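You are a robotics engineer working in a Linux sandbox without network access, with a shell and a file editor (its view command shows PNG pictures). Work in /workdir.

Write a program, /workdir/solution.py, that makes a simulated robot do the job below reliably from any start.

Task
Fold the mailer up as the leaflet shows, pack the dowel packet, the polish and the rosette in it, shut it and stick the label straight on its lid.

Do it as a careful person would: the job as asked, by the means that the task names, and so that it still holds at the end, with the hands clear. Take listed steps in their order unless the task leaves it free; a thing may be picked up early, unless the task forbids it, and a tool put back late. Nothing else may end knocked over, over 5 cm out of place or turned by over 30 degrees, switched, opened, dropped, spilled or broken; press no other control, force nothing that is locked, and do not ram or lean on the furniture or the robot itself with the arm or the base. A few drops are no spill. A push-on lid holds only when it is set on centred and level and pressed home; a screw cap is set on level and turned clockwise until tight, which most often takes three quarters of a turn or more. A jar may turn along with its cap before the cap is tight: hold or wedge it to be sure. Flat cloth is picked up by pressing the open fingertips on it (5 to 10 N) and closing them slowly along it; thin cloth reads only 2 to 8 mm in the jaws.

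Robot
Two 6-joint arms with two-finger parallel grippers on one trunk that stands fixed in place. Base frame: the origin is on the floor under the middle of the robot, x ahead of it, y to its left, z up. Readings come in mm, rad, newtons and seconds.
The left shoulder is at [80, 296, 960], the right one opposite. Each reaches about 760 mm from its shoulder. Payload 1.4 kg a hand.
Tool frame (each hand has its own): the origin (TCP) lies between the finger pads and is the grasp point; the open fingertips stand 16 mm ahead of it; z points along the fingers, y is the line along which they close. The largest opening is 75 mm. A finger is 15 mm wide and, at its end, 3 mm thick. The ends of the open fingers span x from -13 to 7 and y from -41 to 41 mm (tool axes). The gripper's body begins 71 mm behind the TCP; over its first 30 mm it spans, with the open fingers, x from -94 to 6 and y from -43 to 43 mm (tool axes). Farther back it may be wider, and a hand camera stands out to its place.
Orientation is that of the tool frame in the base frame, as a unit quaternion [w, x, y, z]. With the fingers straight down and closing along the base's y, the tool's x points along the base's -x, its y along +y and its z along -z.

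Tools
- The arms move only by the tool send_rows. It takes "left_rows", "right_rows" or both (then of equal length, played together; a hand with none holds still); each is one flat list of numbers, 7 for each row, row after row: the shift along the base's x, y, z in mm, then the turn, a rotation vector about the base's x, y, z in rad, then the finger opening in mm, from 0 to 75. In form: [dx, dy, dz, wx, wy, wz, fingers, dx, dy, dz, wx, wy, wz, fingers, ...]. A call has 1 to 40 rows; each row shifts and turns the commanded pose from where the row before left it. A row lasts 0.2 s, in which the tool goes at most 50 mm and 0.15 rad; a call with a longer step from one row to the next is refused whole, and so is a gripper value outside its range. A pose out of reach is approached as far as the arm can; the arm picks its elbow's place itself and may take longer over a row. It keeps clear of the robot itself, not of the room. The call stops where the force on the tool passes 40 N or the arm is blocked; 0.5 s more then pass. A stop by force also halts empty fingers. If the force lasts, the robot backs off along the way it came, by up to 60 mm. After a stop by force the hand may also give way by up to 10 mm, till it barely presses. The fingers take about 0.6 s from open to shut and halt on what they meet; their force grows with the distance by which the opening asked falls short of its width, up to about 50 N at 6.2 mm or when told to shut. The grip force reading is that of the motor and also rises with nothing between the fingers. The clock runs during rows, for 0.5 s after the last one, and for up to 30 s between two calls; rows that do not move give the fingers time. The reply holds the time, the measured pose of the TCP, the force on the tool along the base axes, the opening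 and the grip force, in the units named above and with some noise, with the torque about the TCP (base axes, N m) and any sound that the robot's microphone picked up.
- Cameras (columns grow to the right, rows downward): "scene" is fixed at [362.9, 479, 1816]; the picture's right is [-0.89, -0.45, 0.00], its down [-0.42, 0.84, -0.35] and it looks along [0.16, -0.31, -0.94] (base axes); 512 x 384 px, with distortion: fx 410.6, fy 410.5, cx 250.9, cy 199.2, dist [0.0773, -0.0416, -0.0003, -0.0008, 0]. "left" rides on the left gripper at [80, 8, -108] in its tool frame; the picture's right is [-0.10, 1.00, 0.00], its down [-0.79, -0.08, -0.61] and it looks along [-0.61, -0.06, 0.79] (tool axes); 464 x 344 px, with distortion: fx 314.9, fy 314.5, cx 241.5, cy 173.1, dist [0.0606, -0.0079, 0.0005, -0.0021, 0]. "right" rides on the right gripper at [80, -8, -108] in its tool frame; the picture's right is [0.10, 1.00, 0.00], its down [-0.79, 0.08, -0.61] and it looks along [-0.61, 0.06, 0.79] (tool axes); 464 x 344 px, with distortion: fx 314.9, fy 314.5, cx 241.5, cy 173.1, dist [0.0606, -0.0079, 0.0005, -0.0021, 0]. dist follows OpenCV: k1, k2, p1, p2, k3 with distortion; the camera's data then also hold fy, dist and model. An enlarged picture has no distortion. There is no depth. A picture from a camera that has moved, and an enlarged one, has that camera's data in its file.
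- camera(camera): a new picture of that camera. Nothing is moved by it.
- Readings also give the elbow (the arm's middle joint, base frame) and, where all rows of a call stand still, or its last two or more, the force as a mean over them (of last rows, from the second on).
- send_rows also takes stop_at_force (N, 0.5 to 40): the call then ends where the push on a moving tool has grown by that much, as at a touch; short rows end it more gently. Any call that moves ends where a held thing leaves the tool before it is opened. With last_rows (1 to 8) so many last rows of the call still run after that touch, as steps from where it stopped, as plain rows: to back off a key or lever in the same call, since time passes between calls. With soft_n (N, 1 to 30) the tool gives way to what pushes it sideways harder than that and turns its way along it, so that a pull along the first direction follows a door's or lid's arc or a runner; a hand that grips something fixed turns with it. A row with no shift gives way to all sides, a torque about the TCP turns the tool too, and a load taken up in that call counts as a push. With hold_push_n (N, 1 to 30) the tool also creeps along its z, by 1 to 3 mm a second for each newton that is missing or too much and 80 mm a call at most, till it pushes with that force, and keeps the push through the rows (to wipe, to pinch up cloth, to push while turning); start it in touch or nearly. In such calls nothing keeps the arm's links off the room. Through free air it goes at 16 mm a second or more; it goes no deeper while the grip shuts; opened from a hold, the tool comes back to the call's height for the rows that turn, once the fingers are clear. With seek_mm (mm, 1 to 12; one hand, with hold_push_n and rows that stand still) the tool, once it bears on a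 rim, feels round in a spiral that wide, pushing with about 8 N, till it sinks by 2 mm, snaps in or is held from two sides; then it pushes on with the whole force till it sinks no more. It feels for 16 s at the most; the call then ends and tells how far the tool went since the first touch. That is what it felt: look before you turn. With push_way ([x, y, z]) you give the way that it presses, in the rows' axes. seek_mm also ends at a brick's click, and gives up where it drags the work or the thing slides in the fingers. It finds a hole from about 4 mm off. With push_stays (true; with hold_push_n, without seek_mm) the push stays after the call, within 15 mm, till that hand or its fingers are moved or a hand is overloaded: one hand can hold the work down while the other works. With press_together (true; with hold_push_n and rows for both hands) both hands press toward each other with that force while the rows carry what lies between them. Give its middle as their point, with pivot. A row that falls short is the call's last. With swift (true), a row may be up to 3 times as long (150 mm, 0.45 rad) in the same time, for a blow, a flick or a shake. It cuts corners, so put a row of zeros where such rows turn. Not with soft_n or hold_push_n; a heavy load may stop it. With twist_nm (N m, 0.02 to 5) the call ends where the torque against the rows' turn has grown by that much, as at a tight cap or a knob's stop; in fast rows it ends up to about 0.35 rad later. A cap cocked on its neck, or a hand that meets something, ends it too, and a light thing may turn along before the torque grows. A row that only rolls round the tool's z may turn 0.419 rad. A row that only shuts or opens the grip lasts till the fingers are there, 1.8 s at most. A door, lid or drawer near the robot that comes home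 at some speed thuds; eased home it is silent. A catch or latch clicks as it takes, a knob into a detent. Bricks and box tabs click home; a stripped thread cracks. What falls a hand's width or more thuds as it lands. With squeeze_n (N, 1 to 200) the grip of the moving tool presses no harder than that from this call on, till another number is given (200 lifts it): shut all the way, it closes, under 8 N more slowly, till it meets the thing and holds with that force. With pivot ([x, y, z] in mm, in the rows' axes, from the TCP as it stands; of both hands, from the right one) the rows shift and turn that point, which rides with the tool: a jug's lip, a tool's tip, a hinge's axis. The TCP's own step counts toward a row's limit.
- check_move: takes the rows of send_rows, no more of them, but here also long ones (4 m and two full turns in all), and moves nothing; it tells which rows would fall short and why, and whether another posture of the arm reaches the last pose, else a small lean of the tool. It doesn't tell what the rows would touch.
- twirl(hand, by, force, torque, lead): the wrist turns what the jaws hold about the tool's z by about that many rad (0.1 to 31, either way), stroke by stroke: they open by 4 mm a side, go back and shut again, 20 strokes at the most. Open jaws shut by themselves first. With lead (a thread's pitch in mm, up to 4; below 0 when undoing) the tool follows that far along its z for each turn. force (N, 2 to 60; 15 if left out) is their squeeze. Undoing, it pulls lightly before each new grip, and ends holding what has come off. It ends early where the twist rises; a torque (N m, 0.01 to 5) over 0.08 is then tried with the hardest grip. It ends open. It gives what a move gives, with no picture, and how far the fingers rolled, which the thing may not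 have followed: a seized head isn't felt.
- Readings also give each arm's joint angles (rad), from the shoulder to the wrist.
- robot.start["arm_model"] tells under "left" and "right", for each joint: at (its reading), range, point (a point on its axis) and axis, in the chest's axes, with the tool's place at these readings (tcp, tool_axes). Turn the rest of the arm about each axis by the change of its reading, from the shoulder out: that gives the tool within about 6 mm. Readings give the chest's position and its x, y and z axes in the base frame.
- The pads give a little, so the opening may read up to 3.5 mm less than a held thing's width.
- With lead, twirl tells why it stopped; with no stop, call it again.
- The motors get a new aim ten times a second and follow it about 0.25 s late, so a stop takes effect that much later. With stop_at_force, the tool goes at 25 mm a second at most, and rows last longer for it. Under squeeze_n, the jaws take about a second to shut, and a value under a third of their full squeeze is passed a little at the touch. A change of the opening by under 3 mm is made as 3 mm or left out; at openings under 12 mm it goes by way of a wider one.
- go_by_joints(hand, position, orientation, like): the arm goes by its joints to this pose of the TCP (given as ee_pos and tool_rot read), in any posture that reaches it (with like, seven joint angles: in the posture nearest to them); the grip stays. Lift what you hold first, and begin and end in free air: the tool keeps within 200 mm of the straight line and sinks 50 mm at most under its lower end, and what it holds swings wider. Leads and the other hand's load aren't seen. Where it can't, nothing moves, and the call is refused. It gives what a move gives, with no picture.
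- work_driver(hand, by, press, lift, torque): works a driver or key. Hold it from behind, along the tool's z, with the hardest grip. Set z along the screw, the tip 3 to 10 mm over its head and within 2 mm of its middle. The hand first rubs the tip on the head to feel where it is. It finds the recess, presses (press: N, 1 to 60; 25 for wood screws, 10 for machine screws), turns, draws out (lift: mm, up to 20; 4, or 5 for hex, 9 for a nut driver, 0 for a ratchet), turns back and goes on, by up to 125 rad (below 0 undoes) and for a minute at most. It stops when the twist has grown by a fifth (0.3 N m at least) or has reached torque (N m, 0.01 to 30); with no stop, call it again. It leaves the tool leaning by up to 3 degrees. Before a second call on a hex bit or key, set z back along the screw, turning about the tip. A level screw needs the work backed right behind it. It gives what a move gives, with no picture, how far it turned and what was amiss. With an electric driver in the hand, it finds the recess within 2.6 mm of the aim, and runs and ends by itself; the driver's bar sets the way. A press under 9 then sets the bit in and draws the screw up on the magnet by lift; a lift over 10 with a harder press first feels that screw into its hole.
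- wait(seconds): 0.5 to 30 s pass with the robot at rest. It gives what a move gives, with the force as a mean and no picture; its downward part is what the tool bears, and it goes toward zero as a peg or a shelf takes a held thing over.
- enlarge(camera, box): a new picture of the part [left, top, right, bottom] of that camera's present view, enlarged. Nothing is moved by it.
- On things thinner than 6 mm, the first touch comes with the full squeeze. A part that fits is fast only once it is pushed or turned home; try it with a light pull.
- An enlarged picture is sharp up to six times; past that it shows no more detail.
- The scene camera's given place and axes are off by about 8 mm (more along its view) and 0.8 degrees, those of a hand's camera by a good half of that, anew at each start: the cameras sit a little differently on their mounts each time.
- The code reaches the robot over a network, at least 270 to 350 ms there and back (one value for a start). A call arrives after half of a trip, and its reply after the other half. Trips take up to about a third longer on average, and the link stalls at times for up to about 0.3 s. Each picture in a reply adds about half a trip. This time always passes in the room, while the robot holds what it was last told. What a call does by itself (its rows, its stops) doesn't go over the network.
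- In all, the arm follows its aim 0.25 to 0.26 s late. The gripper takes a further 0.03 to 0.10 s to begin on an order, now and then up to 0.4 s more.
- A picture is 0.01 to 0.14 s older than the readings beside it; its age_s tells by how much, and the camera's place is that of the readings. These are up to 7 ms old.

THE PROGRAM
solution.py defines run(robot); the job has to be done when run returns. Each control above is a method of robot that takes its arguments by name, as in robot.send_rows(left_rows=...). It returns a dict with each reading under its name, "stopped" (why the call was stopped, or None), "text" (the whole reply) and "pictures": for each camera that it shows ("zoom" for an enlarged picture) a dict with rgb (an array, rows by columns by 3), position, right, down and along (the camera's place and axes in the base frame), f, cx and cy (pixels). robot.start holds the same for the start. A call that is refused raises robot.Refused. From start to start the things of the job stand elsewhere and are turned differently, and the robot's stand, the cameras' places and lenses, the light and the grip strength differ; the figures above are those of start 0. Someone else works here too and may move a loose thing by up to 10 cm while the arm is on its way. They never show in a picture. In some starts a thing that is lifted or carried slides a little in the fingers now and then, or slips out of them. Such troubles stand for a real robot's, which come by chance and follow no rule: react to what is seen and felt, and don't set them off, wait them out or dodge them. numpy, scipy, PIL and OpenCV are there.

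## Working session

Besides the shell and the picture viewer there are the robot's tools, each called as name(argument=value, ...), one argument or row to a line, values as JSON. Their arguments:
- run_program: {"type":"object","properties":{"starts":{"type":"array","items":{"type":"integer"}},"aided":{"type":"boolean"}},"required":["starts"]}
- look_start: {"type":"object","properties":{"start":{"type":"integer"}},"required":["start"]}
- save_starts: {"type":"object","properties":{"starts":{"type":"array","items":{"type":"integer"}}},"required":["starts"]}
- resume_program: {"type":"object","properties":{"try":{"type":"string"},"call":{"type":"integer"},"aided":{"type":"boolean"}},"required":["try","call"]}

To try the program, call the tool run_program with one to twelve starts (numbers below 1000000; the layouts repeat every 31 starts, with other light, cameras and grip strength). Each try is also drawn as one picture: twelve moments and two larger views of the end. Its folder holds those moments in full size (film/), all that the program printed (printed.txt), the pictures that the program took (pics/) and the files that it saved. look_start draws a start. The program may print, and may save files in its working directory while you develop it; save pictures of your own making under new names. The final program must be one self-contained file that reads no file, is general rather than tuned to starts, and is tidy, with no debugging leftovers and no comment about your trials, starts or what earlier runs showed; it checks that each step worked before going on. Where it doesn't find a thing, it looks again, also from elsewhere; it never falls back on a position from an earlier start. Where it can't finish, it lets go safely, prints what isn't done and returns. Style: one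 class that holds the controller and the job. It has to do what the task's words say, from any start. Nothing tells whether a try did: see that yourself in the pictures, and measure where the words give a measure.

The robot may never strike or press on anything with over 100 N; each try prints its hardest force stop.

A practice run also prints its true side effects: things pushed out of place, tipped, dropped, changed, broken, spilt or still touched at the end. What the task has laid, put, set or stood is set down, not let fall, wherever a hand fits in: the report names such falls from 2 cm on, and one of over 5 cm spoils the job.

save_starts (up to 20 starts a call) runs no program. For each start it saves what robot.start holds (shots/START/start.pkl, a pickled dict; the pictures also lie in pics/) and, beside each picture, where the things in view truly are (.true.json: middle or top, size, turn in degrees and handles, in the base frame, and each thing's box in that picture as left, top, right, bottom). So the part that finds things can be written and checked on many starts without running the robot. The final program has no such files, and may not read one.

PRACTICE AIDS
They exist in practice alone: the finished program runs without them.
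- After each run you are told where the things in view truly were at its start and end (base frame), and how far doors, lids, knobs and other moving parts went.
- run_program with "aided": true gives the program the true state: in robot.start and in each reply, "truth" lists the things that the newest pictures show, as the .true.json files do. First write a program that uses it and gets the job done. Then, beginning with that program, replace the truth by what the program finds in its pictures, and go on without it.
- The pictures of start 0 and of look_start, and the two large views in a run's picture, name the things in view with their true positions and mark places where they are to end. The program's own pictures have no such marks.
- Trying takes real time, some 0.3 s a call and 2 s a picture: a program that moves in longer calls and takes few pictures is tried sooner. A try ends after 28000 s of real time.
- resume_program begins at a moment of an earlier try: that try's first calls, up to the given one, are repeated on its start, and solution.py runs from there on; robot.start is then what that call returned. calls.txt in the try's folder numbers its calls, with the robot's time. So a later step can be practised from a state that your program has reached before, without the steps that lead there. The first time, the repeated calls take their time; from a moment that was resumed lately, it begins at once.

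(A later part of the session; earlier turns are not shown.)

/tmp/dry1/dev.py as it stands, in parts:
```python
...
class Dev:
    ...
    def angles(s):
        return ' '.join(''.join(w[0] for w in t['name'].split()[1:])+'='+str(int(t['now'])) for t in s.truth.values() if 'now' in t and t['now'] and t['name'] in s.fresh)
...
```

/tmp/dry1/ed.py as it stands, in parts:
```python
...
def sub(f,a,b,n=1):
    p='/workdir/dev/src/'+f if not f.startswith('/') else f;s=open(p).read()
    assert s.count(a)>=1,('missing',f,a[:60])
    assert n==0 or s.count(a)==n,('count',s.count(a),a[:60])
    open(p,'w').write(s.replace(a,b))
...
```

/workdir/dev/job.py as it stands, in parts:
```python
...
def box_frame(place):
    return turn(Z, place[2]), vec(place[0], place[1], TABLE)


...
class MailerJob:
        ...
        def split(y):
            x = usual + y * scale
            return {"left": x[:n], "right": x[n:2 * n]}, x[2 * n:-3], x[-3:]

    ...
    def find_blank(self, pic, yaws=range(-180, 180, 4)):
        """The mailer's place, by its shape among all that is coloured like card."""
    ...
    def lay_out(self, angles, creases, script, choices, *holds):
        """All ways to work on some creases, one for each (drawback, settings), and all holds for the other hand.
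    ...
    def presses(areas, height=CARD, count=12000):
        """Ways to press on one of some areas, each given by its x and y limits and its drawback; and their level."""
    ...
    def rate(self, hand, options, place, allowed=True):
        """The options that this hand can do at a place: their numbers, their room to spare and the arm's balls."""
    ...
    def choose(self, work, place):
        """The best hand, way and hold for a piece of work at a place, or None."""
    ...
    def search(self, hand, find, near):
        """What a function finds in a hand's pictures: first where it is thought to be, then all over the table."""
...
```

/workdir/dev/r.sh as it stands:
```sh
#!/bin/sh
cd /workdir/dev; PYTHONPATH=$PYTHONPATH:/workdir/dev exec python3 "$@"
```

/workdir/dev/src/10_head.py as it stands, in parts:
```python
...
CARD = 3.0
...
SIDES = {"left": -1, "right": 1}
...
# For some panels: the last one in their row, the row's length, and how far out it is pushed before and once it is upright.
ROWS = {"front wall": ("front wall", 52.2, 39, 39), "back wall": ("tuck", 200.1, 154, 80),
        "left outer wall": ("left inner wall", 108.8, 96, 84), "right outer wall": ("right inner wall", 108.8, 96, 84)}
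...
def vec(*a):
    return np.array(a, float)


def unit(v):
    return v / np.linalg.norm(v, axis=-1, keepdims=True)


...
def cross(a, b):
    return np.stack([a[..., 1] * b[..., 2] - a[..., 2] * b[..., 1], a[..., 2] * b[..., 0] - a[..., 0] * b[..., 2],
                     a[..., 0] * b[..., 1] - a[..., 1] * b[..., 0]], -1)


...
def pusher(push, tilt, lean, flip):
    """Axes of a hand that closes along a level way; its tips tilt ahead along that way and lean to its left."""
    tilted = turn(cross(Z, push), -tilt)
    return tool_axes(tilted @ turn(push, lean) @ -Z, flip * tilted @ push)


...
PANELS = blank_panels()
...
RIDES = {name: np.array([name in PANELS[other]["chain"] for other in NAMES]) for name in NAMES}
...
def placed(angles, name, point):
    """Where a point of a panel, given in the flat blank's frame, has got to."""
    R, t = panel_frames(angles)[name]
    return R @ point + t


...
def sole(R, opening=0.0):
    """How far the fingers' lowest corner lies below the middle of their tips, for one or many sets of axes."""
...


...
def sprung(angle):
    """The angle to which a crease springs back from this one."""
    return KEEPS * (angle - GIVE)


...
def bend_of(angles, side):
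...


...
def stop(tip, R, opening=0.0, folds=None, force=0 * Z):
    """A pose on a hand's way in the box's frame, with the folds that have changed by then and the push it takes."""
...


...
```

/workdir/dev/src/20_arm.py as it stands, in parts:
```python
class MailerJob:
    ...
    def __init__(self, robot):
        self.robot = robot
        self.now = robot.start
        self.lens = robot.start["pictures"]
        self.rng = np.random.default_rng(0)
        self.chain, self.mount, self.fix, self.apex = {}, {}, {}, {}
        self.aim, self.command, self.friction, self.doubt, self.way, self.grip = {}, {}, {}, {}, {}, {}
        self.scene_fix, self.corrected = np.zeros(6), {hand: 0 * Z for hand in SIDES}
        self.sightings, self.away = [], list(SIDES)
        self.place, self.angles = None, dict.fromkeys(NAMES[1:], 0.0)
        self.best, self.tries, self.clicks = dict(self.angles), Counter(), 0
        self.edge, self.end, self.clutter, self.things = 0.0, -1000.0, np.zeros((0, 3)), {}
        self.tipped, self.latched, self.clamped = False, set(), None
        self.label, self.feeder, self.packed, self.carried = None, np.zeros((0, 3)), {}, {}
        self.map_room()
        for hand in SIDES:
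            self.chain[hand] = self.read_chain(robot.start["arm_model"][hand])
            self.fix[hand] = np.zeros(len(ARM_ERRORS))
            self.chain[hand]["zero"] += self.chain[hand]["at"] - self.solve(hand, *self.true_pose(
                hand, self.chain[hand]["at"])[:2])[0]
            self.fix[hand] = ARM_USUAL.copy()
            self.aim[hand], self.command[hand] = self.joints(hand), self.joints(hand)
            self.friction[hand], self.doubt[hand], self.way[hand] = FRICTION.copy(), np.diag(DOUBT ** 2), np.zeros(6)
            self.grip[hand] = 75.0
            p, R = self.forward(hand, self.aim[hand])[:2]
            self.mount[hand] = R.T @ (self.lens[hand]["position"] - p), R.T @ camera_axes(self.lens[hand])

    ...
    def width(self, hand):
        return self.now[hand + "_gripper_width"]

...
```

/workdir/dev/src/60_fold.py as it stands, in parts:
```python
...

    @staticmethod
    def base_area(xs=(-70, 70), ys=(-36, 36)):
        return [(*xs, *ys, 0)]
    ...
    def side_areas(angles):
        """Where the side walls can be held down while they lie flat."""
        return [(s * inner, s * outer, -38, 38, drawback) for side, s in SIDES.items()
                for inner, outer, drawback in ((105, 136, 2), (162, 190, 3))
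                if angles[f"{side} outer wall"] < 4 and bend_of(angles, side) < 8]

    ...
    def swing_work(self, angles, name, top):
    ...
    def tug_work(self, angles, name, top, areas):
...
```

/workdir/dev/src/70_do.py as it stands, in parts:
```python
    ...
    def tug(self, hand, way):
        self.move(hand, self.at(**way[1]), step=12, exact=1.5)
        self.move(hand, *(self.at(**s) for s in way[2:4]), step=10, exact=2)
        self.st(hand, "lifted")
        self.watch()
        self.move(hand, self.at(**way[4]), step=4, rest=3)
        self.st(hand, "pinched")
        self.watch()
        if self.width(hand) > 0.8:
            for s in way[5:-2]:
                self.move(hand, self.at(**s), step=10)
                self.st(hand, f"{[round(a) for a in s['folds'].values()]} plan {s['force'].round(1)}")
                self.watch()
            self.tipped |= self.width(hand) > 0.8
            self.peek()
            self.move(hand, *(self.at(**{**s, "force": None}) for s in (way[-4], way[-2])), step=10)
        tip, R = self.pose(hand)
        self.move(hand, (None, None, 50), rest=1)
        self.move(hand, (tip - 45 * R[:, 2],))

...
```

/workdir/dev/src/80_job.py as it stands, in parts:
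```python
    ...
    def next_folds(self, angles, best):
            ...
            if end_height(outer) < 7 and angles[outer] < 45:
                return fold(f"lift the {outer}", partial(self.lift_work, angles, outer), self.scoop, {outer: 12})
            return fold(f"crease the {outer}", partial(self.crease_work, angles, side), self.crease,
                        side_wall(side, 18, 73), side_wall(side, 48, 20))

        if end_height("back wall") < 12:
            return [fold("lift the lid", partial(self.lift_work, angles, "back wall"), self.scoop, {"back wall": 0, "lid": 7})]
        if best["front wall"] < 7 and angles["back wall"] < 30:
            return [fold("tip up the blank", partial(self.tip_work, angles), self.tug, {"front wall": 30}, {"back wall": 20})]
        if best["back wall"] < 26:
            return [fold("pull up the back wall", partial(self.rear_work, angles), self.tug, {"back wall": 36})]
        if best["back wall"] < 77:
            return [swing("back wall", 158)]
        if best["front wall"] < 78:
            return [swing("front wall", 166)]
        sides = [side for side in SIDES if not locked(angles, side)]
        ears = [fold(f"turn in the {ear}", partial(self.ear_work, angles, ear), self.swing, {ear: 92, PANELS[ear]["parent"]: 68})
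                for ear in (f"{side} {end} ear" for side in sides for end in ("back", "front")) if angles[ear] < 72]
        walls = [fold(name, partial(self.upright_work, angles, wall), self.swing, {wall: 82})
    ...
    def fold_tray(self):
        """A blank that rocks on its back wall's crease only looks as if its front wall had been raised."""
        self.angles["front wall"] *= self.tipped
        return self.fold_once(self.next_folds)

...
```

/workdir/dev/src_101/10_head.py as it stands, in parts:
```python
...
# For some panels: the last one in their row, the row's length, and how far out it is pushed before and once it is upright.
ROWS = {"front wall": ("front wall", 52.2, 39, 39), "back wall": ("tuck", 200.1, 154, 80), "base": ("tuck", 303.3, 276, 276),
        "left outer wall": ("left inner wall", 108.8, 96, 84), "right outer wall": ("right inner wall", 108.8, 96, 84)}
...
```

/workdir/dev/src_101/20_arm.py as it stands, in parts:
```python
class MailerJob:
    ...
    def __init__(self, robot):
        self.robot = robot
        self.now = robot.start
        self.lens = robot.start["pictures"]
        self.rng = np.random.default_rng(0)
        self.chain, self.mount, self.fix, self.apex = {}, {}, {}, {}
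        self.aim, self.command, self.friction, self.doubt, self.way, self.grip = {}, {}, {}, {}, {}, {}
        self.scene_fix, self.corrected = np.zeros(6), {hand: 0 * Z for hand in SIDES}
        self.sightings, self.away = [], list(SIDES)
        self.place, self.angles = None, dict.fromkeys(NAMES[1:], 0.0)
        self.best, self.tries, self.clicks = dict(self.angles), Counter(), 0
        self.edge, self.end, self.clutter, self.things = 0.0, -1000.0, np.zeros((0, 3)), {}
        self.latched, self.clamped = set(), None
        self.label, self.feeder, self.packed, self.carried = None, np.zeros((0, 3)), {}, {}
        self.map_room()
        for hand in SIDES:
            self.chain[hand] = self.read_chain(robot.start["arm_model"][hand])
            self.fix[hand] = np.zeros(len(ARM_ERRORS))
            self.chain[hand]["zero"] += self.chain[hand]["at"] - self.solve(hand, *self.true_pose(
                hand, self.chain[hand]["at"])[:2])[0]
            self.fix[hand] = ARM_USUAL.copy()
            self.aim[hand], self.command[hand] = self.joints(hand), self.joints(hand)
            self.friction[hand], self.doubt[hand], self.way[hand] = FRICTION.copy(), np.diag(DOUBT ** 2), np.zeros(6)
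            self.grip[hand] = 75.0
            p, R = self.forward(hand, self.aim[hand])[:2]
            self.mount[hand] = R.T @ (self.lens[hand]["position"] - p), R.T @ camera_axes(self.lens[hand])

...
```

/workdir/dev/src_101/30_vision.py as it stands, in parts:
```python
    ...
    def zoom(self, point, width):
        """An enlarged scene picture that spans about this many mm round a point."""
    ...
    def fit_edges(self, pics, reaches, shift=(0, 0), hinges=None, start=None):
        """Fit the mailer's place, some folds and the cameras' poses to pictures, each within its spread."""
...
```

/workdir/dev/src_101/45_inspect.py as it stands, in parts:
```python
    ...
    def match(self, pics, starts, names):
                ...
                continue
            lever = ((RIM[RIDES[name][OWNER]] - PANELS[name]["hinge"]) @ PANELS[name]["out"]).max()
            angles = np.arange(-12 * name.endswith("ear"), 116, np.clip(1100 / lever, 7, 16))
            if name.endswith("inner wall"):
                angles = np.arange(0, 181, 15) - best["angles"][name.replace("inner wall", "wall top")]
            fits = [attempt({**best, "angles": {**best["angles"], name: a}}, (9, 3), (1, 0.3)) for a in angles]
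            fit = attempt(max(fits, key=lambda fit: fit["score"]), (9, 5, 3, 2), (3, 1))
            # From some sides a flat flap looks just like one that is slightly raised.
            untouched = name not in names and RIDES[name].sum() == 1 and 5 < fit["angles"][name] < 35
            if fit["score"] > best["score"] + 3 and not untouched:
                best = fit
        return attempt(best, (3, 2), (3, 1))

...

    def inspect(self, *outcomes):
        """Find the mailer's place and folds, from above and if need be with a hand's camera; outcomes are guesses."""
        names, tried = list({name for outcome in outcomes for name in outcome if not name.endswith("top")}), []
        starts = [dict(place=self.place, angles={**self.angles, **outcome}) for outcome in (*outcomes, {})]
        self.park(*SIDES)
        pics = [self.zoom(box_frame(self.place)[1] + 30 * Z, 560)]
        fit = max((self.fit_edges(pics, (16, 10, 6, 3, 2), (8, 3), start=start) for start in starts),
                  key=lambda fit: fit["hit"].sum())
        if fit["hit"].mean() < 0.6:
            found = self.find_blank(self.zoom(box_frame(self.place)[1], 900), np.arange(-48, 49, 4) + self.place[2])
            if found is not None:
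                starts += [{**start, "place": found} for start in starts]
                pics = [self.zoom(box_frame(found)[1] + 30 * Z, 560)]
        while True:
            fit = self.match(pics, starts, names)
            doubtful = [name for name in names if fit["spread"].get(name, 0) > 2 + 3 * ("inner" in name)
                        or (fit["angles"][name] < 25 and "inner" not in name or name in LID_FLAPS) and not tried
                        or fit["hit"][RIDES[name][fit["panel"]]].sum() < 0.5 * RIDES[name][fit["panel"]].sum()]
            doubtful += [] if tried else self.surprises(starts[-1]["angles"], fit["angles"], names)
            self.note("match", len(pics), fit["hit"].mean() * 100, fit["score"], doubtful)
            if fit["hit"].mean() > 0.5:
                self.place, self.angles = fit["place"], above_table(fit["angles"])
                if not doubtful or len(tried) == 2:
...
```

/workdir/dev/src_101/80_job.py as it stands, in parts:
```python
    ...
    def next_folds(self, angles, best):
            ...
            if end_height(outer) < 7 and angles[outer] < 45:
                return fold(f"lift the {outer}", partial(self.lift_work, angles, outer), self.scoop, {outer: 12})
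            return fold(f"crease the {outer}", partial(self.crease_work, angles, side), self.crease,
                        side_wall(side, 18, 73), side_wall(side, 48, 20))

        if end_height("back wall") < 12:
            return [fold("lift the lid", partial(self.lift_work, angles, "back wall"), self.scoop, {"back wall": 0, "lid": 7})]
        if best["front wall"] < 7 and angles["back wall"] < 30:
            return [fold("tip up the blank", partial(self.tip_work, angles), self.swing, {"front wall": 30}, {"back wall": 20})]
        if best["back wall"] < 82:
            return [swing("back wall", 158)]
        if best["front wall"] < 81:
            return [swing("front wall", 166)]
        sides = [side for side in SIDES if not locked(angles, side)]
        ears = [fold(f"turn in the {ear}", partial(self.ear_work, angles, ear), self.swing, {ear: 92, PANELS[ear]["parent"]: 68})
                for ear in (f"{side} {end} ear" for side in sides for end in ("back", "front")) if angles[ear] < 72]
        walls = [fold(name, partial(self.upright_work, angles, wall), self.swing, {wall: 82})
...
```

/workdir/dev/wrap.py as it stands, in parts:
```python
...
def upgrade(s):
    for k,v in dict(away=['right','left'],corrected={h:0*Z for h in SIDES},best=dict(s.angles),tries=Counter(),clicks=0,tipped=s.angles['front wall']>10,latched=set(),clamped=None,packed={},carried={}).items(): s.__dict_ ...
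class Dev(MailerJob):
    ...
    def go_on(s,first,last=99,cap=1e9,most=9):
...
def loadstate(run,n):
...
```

```bash
cd /workdir/dev; cat > /tmp/p1.py <<'EOF'
from ed import *
import re
old=open('src_101/60_fold.py').read()
s=old.replace('''    @staticmethod
    def upright(angles):''','''    def tug_work(self, angles):
        """A push may fold the lid instead of a back wall that is still uncreased, so that is pulled up by the tuck.

        The jaws straddle the tuck's end, lift it till it lies along them, and pinch it."""
        wall, lid, hinge = angles["back wall"], angles["lid"], PANELS["back wall"]["hinge"]

        def script(across, first, lag, lean, flip):
            def pinch(back, bent, opening=0.0, pull=0.0):
                slope = max(first, back + bent - lag)
                folds, R = {"back wall": back, "lid": bent, "tuck": slope - back - bent}, pusher(-Y, 90 - slope, lean, flip)
                tip = placed({**angles, **folds}, "tuck", vec(across, 226, CARD / 2))
                outward = unit((tip - hinge) * [0, 1, 1])
                return stop(tip + flip * opening / 2 * R[:, 1], R, opening, folds, pull * (1.5 * outward + cross(X, outward)))

            lift = max(first - wall - lid, 0) / 2
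            way = [pinch(wall + lift, lid + lift, opening) for opening in (24, 0)]
            way += [pinch(angle, lid + 14 - lag / 4, pull=1) for angle in np.linspace(wall + lift, 68, 6)[1:]]
            way.append(pinch(sprung(68), lid))
            R = way[0]["R"]
            end = placed(angles, "tuck", vec(across, 251.7, 0)) + 30 * flip * R[:, 1]
            low = max(-26, 1.5 + sole(R, 60) - end[2])
            entry = [stop(end + vec(0, y, z), R, 60) for y, z in ((24, 35), (14, low), (-20, low))]
            return entry + way + [{**way[-1], "opening": 50, "tip": way[-1]["tip"] - 45 * way[-1]["R"][:, 2]}]

        choices = [(abs(lean) / 15 + abs(first - 42) / 5 + (lag - 6) / 10, -lean * across, first, lag, lean, flip)
                   for across, first, lag, lean, flip in
                   product((-0.5, 0.7), (34, 42, 52), (6, 28), (-50, -35, -15, 15, 35, 50), (1, -1))]
        return self.lay_out(angles, ["back wall"], script, choices, self.presses(self.side_areas(angles) + self.base_area()))

    @staticmethod
    def upright(angles):''')
s=s.replace('''        return [(s * inner, s * outer, -38, 38, drawback) for side, s in SIDES.items()
                for inner, outer, drawback in ((105, 136, 2), (162, 190, 3))
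                if angles[f"{side} outer wall"] < 4 and bend_of(angles, side) < 8]''','''        return [(s * inner, s * outer, -38, 38, drawback) for side, s in SIDES.items()
                for inner, outer, drawback, bend in ((105, 136, 2, 30), (162, 190, 3, 8))
                if angles[f"{side} outer wall"] < 6 and bend_of(angles, side) < bend]''')
open('src/60_fold.py','w').write(s)
sub('10_head.py','"back wall": ("tuck", 200.1, 154, 80),','"back wall": ("tuck", 200.1, 154, 80), "base": ("tuck", 303.3, 276, 276),')
sub('20_arm.py','self.tipped, self.latched, self.clamped = False, set(), None','self.latched, self.clamped = set(), None')
sub('70_do.py','''            self.tipped |= self.width(hand) > 0.8
''','')
sub('80_job.py','partial(self.tip_work, angles), self.tug,','partial(self.tip_work, angles), self.swing,')
sub('80_job.py','partial(self.rear_work, angles), self.tug, {"back wall": 36}','partial(self.tug_work, angles), self.tug, {"back wall": 35}')
sub('80_job.py','if best["back wall"] < 26:','if best["back wall"] < 25:')
sub('80_job.py','*= self.tipped','*= self.tries["tip up the blank"] > 0')
sub('45_inspect.py','''            untouched = name not in names and RIDES[name].sum() == 1 and 5 < fit["angles"][name] < 35
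''','''            raised = fit["angles"][name] + fit["angles"].get(name.replace("inner wall", "wall top"), 0) * ("inner" in name)
            untouched = name not in names and (RIDES[name].sum() == 1 or "outer" in name) and 4 < raised < 35
''')
EOF
python3 /tmp/p1.py; sed -i "s/tipped=s.angles\['front wall'\]>10,//" wrap.py; sh build.sh; cat > /tmp/x.py <<'EOF'
from wrap import *
for run,n in (('101_start53',122),('101_start65',171),('101_start61',136),('101_start51',145)):
    s=loadstate(run,n)
    w=s.tug_work(s.angles)
    p=s.choose(w,s.place);print(run,s.place.round(),[len(s.rate(h,w,s.place)[0]) for h in SIDES],p and (p['score'],p['settings'],p['hand'],p['hold'][0]['tip'],p['press']))
    w=s.swing_work({**s.angles,'back wall':35},'back wall',158)
    p=s.choose(w,s.place);print('  swing',p and (p['score'],p['settings'],p['hand'],p['hold'][0]['tip'],p['press']))
EOF
./r.sh /tmp/x.py; awk '/def find_blank/,/def find_table/' src/40_find.py | head -50; ./k.sh 101_start71 50 130 200 | cut -c1-200 | head; ./l.sh 101_start71 56 90 | grep "slid\|rubbed\|spy" | cut -c1-150
```

```text
101_start53 [500. 170. 158.] [22, 25] (np.float64(9.957904990682135), (3.2, -7.5, 42, 28, -15, 1), 'right', array([34.27585313, -4.38388385,  6.24647416]), np.float64(15.0))
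  swing (np.float64(9.90869980062659), (0.0, 64, (45, 45), 0, 1), 'right', array([175.73578572,  -6.61617706,   6.64388665]), np.float64(15.0))
101_start65 [489. 219.  13.] [36, 0] (np.float64(8.677034340961585), (1.0, 7.5, 42, 6, 15, -1), 'left', array([-38.074069  ,   3.43425792,   7.7735567 ]), np.float64(11.001003464117774))
  swing (np.float64(6.304644783812319), (1.5, -30, (45, 45), 15, -1), 'left', array([-175.66536259,   -1.34975894,    7.68915092]), np.float64(13.186666649050936))
101_start61 [451. 204.  10.] [35, 0] (np.float64(11.517339960840069), (1.0, -10.5, 42, 6, 15, -1), 'left', array([-12.54851736,  -3.40476961,   7.23607568]), np.float64(12.68927573614191))
  swing (np.float64(3.5579906283515275), (1.5, -64, (45, 45), 15, -1), 'left', array([-125.69106054,  -18.20588716,    8.75687957]), np.float64(11.76652800635338))
101_start51 [ 468.  147. -190.] [6, 20] (np.float64(11.089447775919231), (3.2, -7.5, 42, 28, -15, 1), 'right', array([52.89636703, -8.17241438,  4.29465793]), np.float64(15.0))
  swing (np.float64(8.442962217522958), (0.0, 30, (45, 45), 0, 1), 'right', array([179.10042996, -15.73359568,   3.7205781 ]), np.float64(21.58211591292058))
    def find_blank(self, pic, yaws=range(-180, 180, 4)):
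        """The mailer's place, by its shape among all that is coloured like card."""
        _, red, yellow = self.tints(pic)
        card = np.clip(np.minimum(red / 0.08, yellow / 0.12), 0, 1) - 0.5
        view = sample(card * (pic["hidden"] == 0), project(GRID, pic)).astype(np.float32)
        points, best = card_points(self.angles) - BALANCE, (-1, None)
        sight = (MIDDLE if self.place is None else box_frame(self.place)[1]) - pic["at"]
        for yaw in yaws:
            shape, turned = np.zeros((161, 161), np.uint8), points @ turn(Z, yaw).T
            shape[tuple(np.round(80 + (turned - np.outer(turned[:, 2], sight / sight[2]))[:, :2] / CELL).astype(int).T)] = 1
            shape = cv2.morphologyEx(shape, cv2.MORPH_CLOSE, disc(2))
            kernel = 2.5 * shape - 1.5 * cv2.dilate(shape, disc(5))
            scores = cv2.filter2D(view, -1, kernel / np.abs(kernel).sum(), borderType=cv2.BORDER_CONSTANT)
            if scores.max() > best[0]:
                middle = GRID.reshape(-1, 3)[scores.argmax()] - turn(Z, yaw) @ BALANCE
                best = scores.max(), vec(middle[0], middle[1], yaw)
        return best[1] if best[0] > 0.2 else None

    def card_mask(self, pic):
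        M, origin = box_frame(self.place)
        mask = np.zeros(pic["hidden"].shape, np.uint8)
        for name, (R, t) in panel_frames(self.angles).items():
            points = (PANELS[name]["rim"] @ R.T + t) @ M.T + origin
            points = points[(points - pic["at"]) @ pic["R"][:, 2] > 30]
            if len(points) > 2:
                cv2.fillConvexPoly(mask, hull(project(points, pic)).astype(np.int32), 1)
        return cv2.dilate(mask, disc(int(8 * pic["f"] / np.linalg.norm(origin - pic["at"])) + 1))

    def find_table(self, pic):
[51] survey right 10 69.3 True
[56] seen [502.4,270.8,-109.6]  | true  (([501.0,268.0,743.0],-110.0),([497.0,270.0,741.0],-110.0)) 0.1
[56] MARK STEP find the blank t 142.6
[56] fold lift the lid None
[57] target [517.4,150.8,10.4] 73.9 ('left',17,[517.0,151.0,10.0],[115.0,0.0,11.0])
[91] FAILURE the mailer cannot be made out ['fold_once','relocate','check','inspect']
[103] FAILURE the mailer cannot be made out ['check','inspect']
[115] FAILURE the mailer cannot be made out ['check','inspect']
[127] FAILURE the mailer cannot be made out ['check','inspect']
TimeoutError: quorum
[67] rubbed l tipM [108.8,-0.4,13.3] err [-0.6,-1.2,-0.6] 0.7 F [-0.3,1.5,6.5] g 59.8
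[68] spy [78.3,-0.9,3.8] yaw -0.1 99.7 105
[69] rubbed l tipM [111.3,-1.5,12.2] err [-5.1,-2.3,-1.7] 0.9 F [-0.2,-0.3,4.1] g 60.0
[70] spy [79.6,-0.7,3.6] yaw -1.1 99.3 104
[71] rubbed l tipM [117.3,-0.7,12.1] err [-6.1,-1.5,-1.7] 1.1 F [-0.4,0.8,5.6] g 60.0
[72] spy [81.2,-0.4,3.5] yaw -1.4 98.8 104
[73] slid l tipM [111.3,-4.9,13.2] err [-3.6,-4.9,1.1] 1.7 F [-1.6,-2.7,3.4] g 60.0
[74] slid l tipM [106.7,-0.7,12.7] err [-8.2,-0.7,0.5] 1.5 F [-3.9,-1.7,4.8] g 60.0
[75] slid l tipM [110.2,-1.8,13.1] err [-4.7,-1.8,1.0] 1.1 F [2.5,-0.9,2.0] g 60.0
[76] slid l tipM [111.7,-0.8,13.1] err [-3.3,-0.8,1.0] 1.2 F [-4.6,1.2,3.9] g 60.0
[77] slid l tipM [111.4,1.3,13.2] err [-3.5,1.3,1.1] 0.9 F [-4.0,2.0,4.0] g 60.0
```

```bash
cd /workdir/dev; cat > /tmp/x.py <<'EOF'
import glob,re,numpy as np
for f in sorted(glob.glob('/workdir/runs/09[5-9]*/log.txt')+glob.glob('/workdir/runs/10*/log.txt')):
    L=open(f).read().split('\n');spies=[];tgt=None;slid=0
    for l in L:
        if ' target ' in l: tgt=l;spies=[];slid=0
        elif ' spy ' in l: spies.append(eval(re.search(r'spy (\[.*?\])',l)[1]))
        elif ' slid ' in l: slid+=1
        elif (' seen ' in l or 'FAILURE' in l) and tgt and spies:
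            m=re.search(r"\('\w+', (\d+), (\[.*?\])",tgt);end=np.array(eval(m[2]));p=re.search(r'seen (\[.*?\])',l)
            d=(np.array(eval(p[1]))-end) if p else np.array([99,99,99.]);d[2]=(d[2]+180)%360-180
            print(f.split('/')[3][:11],len(spies),[round(abs(s[0]),1) for s in spies[-2:]],[s[2] for s in spies[-2:]],'y',spies[-1][1],'n',m[1],slid,'miss',int(np.hypot(*d[:2])),int(d[2]));tgt=None
EOF
python3 /tmp/x.py | awk '{printf "%s%s", $0, (NR%2?" || ":"\n")}' | tr -d '[],' | cut -c1-170
```

```text
Traceback (most recent call last):
  File "/tmp/x.py", line 9, in <module>
    m=re.search(r"\('\w+', (\d+), (\[.*?\])",tgt);end=np.array(eval(m[2]));p=re.search(r'seen (\[.*?\])',l)
                                                                    ~^^^
TypeError: 'NoneType' object is not subscriptable
```

```bash
cd /workdir/dev; sed -i "s/r\"\\\\('\\\\w+', (\\\\d+), (/r\"\\\\('\\\\w+', ?(\\\\d+), ?(/" /tmp/x.py; grep -h " target " ../runs/101_start71/log.txt ../runs/095_start39/log.txt | head -3; sed -i "s/m=re.search(r\"[^\"]*\",tgt)/m=re.search(r\"'\\\\w+', ?(\\\\d+), ?(\\\\[.*?\\\\])\",tgt)/" /tmp/x.py; grep m= /tmp/x.py; python3 /tmp/x.py | awk '{printf "%s%s", $0, (NR%2?" || ":"\n")}' | tr -d '[],' | cut -c1-170
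```

```text
[57] target [517.4, 150.8, 10.4] 73.9 ('left', 17, [517.0, 151.0, 10.0], [115.0, 0.0, 11.0])
            m=re.search(r"'\w+', ?(\d+), ?(\[.*?\])",tgt);end=np.array(eval(m[2]));p=re.search(r'seen (\[.*?\])',l)grep: ../runs/095_start39/log.txt: No such file or directory
Traceback (most recent call last):
  File "/tmp/x.py", line 9, in <module>
    m=re.search(r"'\w+', ?(\d+), ?(\[.*?\])",tgt);end=np.array(eval(m[2]));p=re.search(r'seen (\[.*?\])',l)
                                                                    ~^^^
TypeError: 'NoneType' object is not subscriptable
```

```bash
cd /workdir/dev; sed -i "s/if ' target ' in l: tgt=l;/if ' target ' in l: tgt=l if 'left' in l or 'right' in l else None;/; s/'\\\\w+', ?(\\\\d+)/'\\\\w+'\\\\)?, ?(\\\\d+)/" /tmp/x.py; python3 /tmp/x.py 2>&1| awk '{printf "%s%s", $0, (NR%2?" || ":"\n")}' | tr -d '[],' | cut -c1-170; grep -h " target " ../runs/09[5-9]*/log.txt | head -2
```

```text
Traceback (most recent call last): ||   File "/tmp/x.py" line 9 in <module>
TypeError: 'NoneType' object is not subscriptable || 
[58] target [379.6, 255.1, -59.2] ('left', 5, array([379.59047945, 255.13354749, -59.23283498]))
[76] target [379.6, 255.1, -59.2] ('left', 5, array([379.06019365, 260.03989269, -58.18129605]))
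```

```bash
cd /workdir/dev; sed -i "s/            m=re.search/            tgt=tgt.replace('array(','')\n            m=re.search/" /tmp/x.py; python3 /tmp/x.py 2>&1| tr -d '[],' | sed 's/_start/_/' | awk '{printf "%s%s", $0, (NR%3?" || ":"\n")}' | cut -c1-220
```

```text
098_39 8 106.9 105.1 -3.9 -2.7 y 4.2 n 22 6 miss 7 0 || 098_40 8 85.3 85.4 1.6 1.1 y 1.8 n 17 5 miss 7 0 || 098_40 3 87.6 90.8 0.5 1.0 y -2.8 n 7 2 miss 13 2
098_42 6 85.9 85.6 1.3 0.9 y -2.6 n 16 4 miss 6 -1 || 098_42 4 86.5 95.7 2.7 2.4 y -1.8 n 8 0 miss 136 -48 || 098_45 7 85.8 93.7 1.3 0.9 y 2.7 n 14 4 miss 10 0
098_46 8 94.0 94.4 0.3 0.4 y 4.7 n 22 6 miss 10 0 || 098_49 4 79.6 80.7 3.7 3.8 y -1.2 n 15 0 miss 33 -88 || 098_49 6 86.9 88.7 0.6 0.8 y -4.6 n 12 3 miss 2 -1
098_49 4 86.4 97.0 3.4 2.3 y -1.7 n 4 0 miss 79 -18 || 098_52 4 85.5 98.1 0.9 0.3 y -1.2 n 10 0 miss 82 -71 || 098_52 6 87.5 89.2 0.5 0.1 y -3.3 n 11 3 miss 6 -3
098_52 4 88.0 97.9 3.5 3.2 y -1.4 n 2 0 miss 46 -11 || 098_52 4 88.9 98.2 3.3 3.0 y 1.2 n 4 0 miss 74 -18 || 098_52 4 87.1 88.6 4.0 4.0 y -5.6 n 6 0 miss 97 -17
098_52 4 79.5 81.3 3.8 3.8 y 8.1 n 6 0 miss 53 -6 || 098_55 7 103.4 106.0 0.5 -1.1 y -1.7 n 13 4 miss 6 -2 || 098_55 4 102.0 97.8 2.3 2.4 y -0.9 n 3 0 miss 51 -18
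098_55 4 80.0 81.7 3.2 3.3 y 2.9 n 2 0 miss 4 -7 || 098_55 4 87.3 89.5 4.1 4.1 y -7.2 n 4 0 miss 55 -25 || 098_55 4 79.5 80.2 3.9 3.8 y 5.2 n 2 0 miss 11 -6
098_55 4 86.7 89.1 4.0 3.9 y -6.1 n 4 0 miss 53 -25 || 098_58 6 85.5 101.8 1.2 1.5 y 3.8 n 16 4 miss 3 -1 || 099_36 2 95.6 87.4 2.6 -0.1 y 0.4 n 18 5 miss 3 1
099_37 2 83.9 86.8 2.8 -0.2 y 2.3 n 11 3 miss 13 -3 || 099_37 1 88.5 0.5 y -0.5 n 4 1 miss 9 -1 || 099_41 6 94.4 101.6 1.7 1.6 y -3.0 n 7 0 miss 81 -41
099_41 6 94.4 102.8 2.4 2.0 y -0.8 n 8 0 miss 111 -48 || 099_41 6 91.3 100.6 2.0 1.2 y -3.6 n 8 0 miss 138 -48 || 099_41 4 82.8 85.0 4.1 1.6 y 3.7 n 10 2 miss 29 -2
099_41 2 85.6 88.6 3.9 2.8 y 0.4 n 2 1 miss 6 1 || 099_41 3 88.3 97.3 2.8 0.8 y -1.6 n 2 1 miss 10 -1 || 099_51 6 88.2 88.5 2.8 2.6 y 1.4 n 15 0 miss 31 81
099_51 3 83.5 94.9 3.4 0.6 y 2.3 n 14 4 miss 16 2 || 099_54 3 81.6 90.5 3.1 0.1 y -2.0 n 15 4 miss 13 -4 || 099_57 5 82.1 86.5 3.2 0.6 y -0.2 n 7 2 miss 7 0
099_57 2 99.8 90.7 2.0 -0.4 y -1.2 n 2 1 miss 1 1 || 099_57 3 82.0 83.1 1.6 -1.6 y 3.6 n 21 2 miss 76 92 || 099_57 2 82.7 86.6 2.5 -0.5 y 1.6 n 13 4 miss 7 1
099_57 3 83.9 86.8 2.2 -0.4 y 1.9 n 22 6 miss 10 -3 || 099_59 2 81.7 84.8 2.3 -0.3 y -1.1 n 15 4 miss 7 0 || 099_59 4 94.8 89.2 2.4 0.5 y -2.0 n 5 2 miss 26 -2
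099_60 2 81.5 85.3 3.0 0.3 y 0.7 n 11 3 miss 7 0 || 099_60 4 96.2 89.4 2.7 1.4 y -1.7 n 12 3 miss 34 -7 || 099_62 3 81.5 93.5 2.6 -0.1 y -1.3 n 14 4 miss 6 0
099_62 4 88.2 85.5 2.8 0.9 y 0.5 n 3 1 miss 4 -3 || 099_63 2 81.7 105.2 2.2 0.5 y -0.1 n 20 3 miss 84 -45 || 099_63 3 82.6 92.7 2.9 -0.1 y -1.1 n 8 2 miss 12 -2
100_36 2 84.4 100.1 3.1 -0.3 y 2.1 n 18 5 miss 9 2 || 100_37 3 82.0 85.3 2.8 -0.1 y -1.0 n 13 4 miss 8 -1 || 100_37 1 88.1 0.6 y 0.3 n 3 1 miss 6 -3
100_51 4 84.0 86.6 2.2 0.2 y -2.3 n 15 4 miss 15 0 || 100_54 2 80.9 86.3 2.6 -0.3 y -1.1 n 18 5 miss 4 0 || 100_59 2 81.4 83.8 2.3 -0.4 y -1.5 n 15 4 miss 9 0
100_61 2 81.3 85.4 3.2 0.5 y -2.5 n 17 5 miss 4 0 || 100_65 4 107.1 84.6 2.0 0.1 y -2.2 n 20 5 miss 9 0 || 100_66 2 79.7 86.7 3.3 0.5 y -1.2 n 18 3 miss 81 9
100_66 2 82.8 87.3 3.6 0.7 y -1.3 n 6 2 miss 12 -3 || 100_69 2 82.6 85.3 2.7 -0.1 y 0.8 n 15 3 miss 34 -10 || 100_69 4 95.8 88.3 2.5 2.7 y -2.0 n 3 1 miss 19 -4
100_69 6 93.8 102.6 2.6 1.7 y -2.3 n 3 0 miss 66 -11 || 100_69 4 95.7 89.1 3.1 2.8 y 0.1 n 9 3 miss 26 2 || 100_71 2 80.8 92.0 3.0 0.2 y -0.3 n 18 4 miss 8 -7
100_71 2 96.8 89.7 2.6 0.4 y 1.5 n 4 1 miss 12 2 || 100_71 2 81.5 86.8 3.4 2.2 y -1.1 n 3 1 miss 10 0 || 100_74 3 84.9 94.0 2.7 0.1 y -3.1 n 17 5 miss 5 -2
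101_36 2 81.1 100.1 3.4 0.1 y 0.0 n 18 5 miss 8 1 || 101_36 4 85.2 88.5 4.7 1.9 y -0.7 n 18 2 miss 7 -66 || 101_36 6 127.5 106.2 0.1 0.6 y 1.8 n 10 0 miss 25 -64
101_36 3 87.7 97.0 1.5 -1.3 y 3.4 n 9 2 miss 8 -4 || 101_37 3 82.5 84.9 2.9 0.2 y -3.4 n 13 3 miss 11 -2 || 101_51 5 84.3 87.5 2.5 1.9 y 0.3 n 15 4 miss 25 1
101_54 2 82.6 87.4 3.6 0.3 y -0.4 n 15 4 miss 12 -4 || 101_54 6 96.5 103.2 2.2 1.8 y -2.1 n 4 0 miss 90 -27 || 101_54 4 75.2 103.0 -2.1 -0.3 y 2.0 n 7 2 miss 30 -1
101_54 4 105.7 103.6 2.2 -0.7 y 0.9 n 3 1 miss 29 -1 || 101_54 3 83.3 95.5 0.1 -0.4 y -0.6 n 3 1 miss 33 0 || 101_54 3 83.4 95.4 0.1 -0.5 y 0.2 n 3 1 miss 32 -1
101_54 2 81.9 88.8 4.3 1.1 y -1.9 n 3 1 miss 31 -6 || 101_54 4 90.4 86.2 1.5 -2.4 y -0.6 n 3 1 miss 29 0 || 101_54 3 86.7 91.0 3.3 3.0 y -1.7 n 4 1 miss 7 -1
101_59 3 81.4 83.6 2.6 -0.3 y 0.8 n 19 5 miss 19 0 || 101_61 4 93.4 83.3 0.4 0.5 y -3.8 n 18 5 miss 13 -2 || 101_61 2 98.9 89.0 3.1 1.3 y -0.1 n 5 2 miss 29 2
101_61 4 90.6 86.1 3.3 3.4 y -2.6 n 3 1 miss 21 2 || 101_65 4 78.1 101.1 3.2 -0.2 y 0.3 n 17 5 miss 2 -1 || 101_65 2 86.5 88.7 2.9 1.9 y -0.8 n 4 1 miss 3 -3
101_66 2 81.4 86.4 3.7 0.5 y 1.1 n 16 3 miss 51 9 || 101_66 3 84.0 85.7 3.0 0.5 y 0.7 n 7 2 miss 15 0 || 101_69 2 83.6 87.0 2.6 0.7 y -0.4 n 12 3 miss 8 1
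101_71 3 79.6 81.2 3.6 3.5 y -0.4 n 17 5 miss 140 99 || 101_74 4 83.4 86.2 2.9 0.8 y -2.2 n 18 5 miss 7 0 || 
```

```bash
cd /workdir/dev; cat > /tmp/p1.py <<'EOF'
from ed import *
sub('45_inspect.py','''        pics = [self.zoom(box_frame(self.place)[1] + 30 * Z, 560)]
        fit = max((self.fit_edges(pics, (16, 10, 6, 3, 2), (8, 3), start=start) for start in starts),
                  key=lambda fit: fit["hit"].sum())
        if fit["hit"].mean() < 0.6:
            found = self.find_blank(self.zoom(box_frame(self.place)[1], 900), np.arange(-48, 49, 4) + self.place[2])
            if found is not None:
                starts += [{**start, "place": found} for start in starts]
                pics = [self.zoom(box_frame(found)[1] + 30 * Z, 560)]
        while True:
''','''        pics, found = self.spot(starts)
        starts += [{**start, "place": found} for start in starts if found is not self.place]
        while True:
''')
sub('45_inspect.py','''    def inspect(self, *outcomes):''','''    def spot(self, starts):
        """The mailer's picture from above, and its place: where it is thought to be, else turned a little, else anyhow."""
        def glance(place):
            pics = [self.zoom(box_frame(place)[1] + 30 * Z, 560)]
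            fits = (self.fit_edges(pics, (16, 10, 6, 3, 2), (8, 3), start={**start, "place": place}) for start in starts)
            return max((fit["hit"] for fit in fits), key=np.sum), pics, place

        best = glance(self.place)
        for yaws in (np.arange(-48, 49, 4), np.arange(52, 310, 4)):
            if best[0].mean() < 0.6:
                found = self.find_blank(self.zoom(box_frame(self.place)[1], 900), self.place[2] + yaws)
                best = best if found is None else max(best, glance(found), key=lambda seen: seen[0].sum())
        return best[1:]

    def inspect(self, *outcomes):''')
EOF
python3 /tmp/p1.py; sh build.sh; awk '/def zoom/,/def tints/' src/30_vision.py | head -14; cat dry.py | head -60; cat ../solution.py
```

```text
    def zoom(self, point, width):
        """An enlarged scene picture that spans about this many mm round a point."""
        lens, (at, R) = self.lens["scene"], self.scene_pose()
        size = np.array(lens["rgb"].shape[1::-1])
        half = size * np.clip(width * lens["f"] / np.linalg.norm(point - at) / size[0], 1 / 6, 1) / 2
        middle = np.clip(pixel((point - at) @ R, lens), half, size - half)
        return self.look(box=[*(middle - half), *(middle + half)])

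    def robot_mask(self, pic):
        mask, own = np.zeros(pic["rgb"].shape[:2], np.uint8), pic["hand"]
        if own:
            fix, (place, axes) = self.fix[own], self.mount[own]
            profile = [(-8, 3, 17), (-28, 7, -11), (-53, 19, -41), (-92, 27, -58), (-92, 27, -65)]
            for s, pair in product((1, -1), zip(profile, profile[1:])):
"""kinematic dry run"""
from off import *
class Dry(MailerJob):
    def __init__(s,b,quiet=True):
        s.__dict__.update(b.__dict__);s.__dict__.pop('note',0);s.quiet=quiet;s.rows=0;s.legs=0;s.w={h:0. for h in SIDES};s.lines=[]
    def note(s,*a):
        if not s.quiet: print('   ',*map(fmt,a),flush=True)
    say=note
    def mark(s,a=''):s.marked=a
    def st(s,*a):pass
    def watch(s):pass
    def closeup(s,*a):pass
    def peek(s,*a):pass
    def joints(s,h): return s.aim[h] if h in s.aim else super().joints(h)
    def links(s,h): return s.joints(h)
    def width(s,h): return 13.4 if 16<s.grip[h]<19 else max(s.grip[h],2.)
    def play(s,h,p,**k):
        s.grip[h]=p[-1][1];s.command[h]=p[-1][0];s.rows+=len(p)+5
        return True
    def learn_friction(s,*a):pass
    def look(s,*a):return dict(at=1e3*Z)
    def zoom(s,*a):pass
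    def refine(s,*a):pass
    def spy(s,h):pass
    def find_slot(s,h,tip):
        s.move(h,s.at(tip));return True
    def locate(s,*a):return True
    def look_round(s):pass
    def check_unmoved(s):pass
    def search(s,h,find,near):
        return MailerJob.search(s,h,lambda p:1,near) and s.label
    def find_things(s,p):return {k:{"match":1,**v} for k,v in s.things.items()}
    def find_label(s,*a):return None
    def held_label(s,*a):return ()
    def label_on_lid(s):s.check();return LABEL_SPOT,0
    def where(s,e): return [f.name for f in traceback.extract_tb(e.__traceback__)][1:]
    def wedged(s,h,p,f):return p,f["tuck"]
    def holding(s,*a):return s.grip['right']<1
    truth={}
    def check(s,*a):
        s.park(*SIDES);s.angles={**s.angles,**(a[0] if a else {})}
    def slide(s,*a): s.legs+=1;super().slide(*a)
    def carry_out(s,plan,action):
        s.lines.append(f"{plan['hand'][0]} {plan['score']:.0f}");super().carry_out(plan,action)
def dump(b,tag):
    if getattr(b,'tag',None) is not None:
        os.makedirs('/workdir/dev/drystates',exist_ok=True);pickle.dump({k:v for k,v in b.__dict__.items() if k not in('robot','f','room','note')},open(f'/workdir/dev/drystates/{b.tag}_{tag}.pkl','wb'))
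def drystate(name,quiet=False):
    s=Dry.__new__(Dry);s.__dict__.update(pickle.load(open(f'/workdir/dev/drystates/{name}.pkl','rb')));s.map_room();s.quiet=quiet;s.tag=None;return s
def whole(b,first=1,last=99):
    t=time.time()
    try:
        for name,step in list(b.steps().items())[first:last]:
            more=True
            while more:
                legs=b.legs;n=len(b.lines);b.marked=''
                more=step()
                if len(b.lines)>n: print(f'  {short(b.marked)}:{b.lines[-1]}',end='',flush=True)
                elif b.tries['slide']: print(f' @{b.legs-legs}{b.place.round().astype(int).tolist()}',end='',flush=True)
                if b.tries['slide']>3: raise Failure('slides')
import os
os.environ['OMP_NUM_THREADS']=os.environ['OPENBLAS_NUM_THREADS']='1'
import sys
sys.path.insert(0,'/workdir/dev')
from wrap import *
def run(robot):
    b=Dev(robot);b.quorum=lambda t:7 if t<900 else 9 if t<1800 else 11 if t<2700 else 99
    b.go_on(0,cap=4300,most=5)
```

```bash
cd /workdir/dev; timeout 70 ./r.sh dry.py 6; cat > ../solution.py <<'EOF'
import os
os.environ['OMP_NUM_THREADS']=os.environ['OPENBLAS_NUM_THREADS']='1'
import sys
sys.path.insert(0,'/workdir/dev')
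from wrap import *
def run(robot):
    b=Dev(robot);b.quorum=lambda t:5 if t<900 else 8 if t<1800 else 11 if t<2700 else 99
    b.watched=("pull up the back wall",)
    b.go_on(0,cap=4300,most=5)
EOF
rm -f dead/*; cp -r src src_102
```

```text
6  @2[539, 134, 9]  ltl:l 8  tutb:l 13
```

```bash
cd /workdir/dev; (timeout 150 ./r.sh dry.py 6 > /tmp/d6.txt &  timeout 150 ./r.sh dry.py 3 > /tmp/d3.txt; wait); cat /tmp/d6.txt; echo; cat /tmp/d3.txt
```

```text
6  @2[539, 134, 9]  ltl:l 8  tutb:l 13  putbw:l 10  rtbw:l -0  rtfw:r 2 @1[389, 89, -81]  titlbe:l 3  titlfe:l 14  titrbe:r 10  titrfe:r 14  stbwu:l 13  stfwu:l 11
3  @1[465, 223, 20]  ltl:l 8  tutb:l 13  putbw:l 9  rtbw:l -1 @1[480, 208, -10]  rtfw:r 1
```

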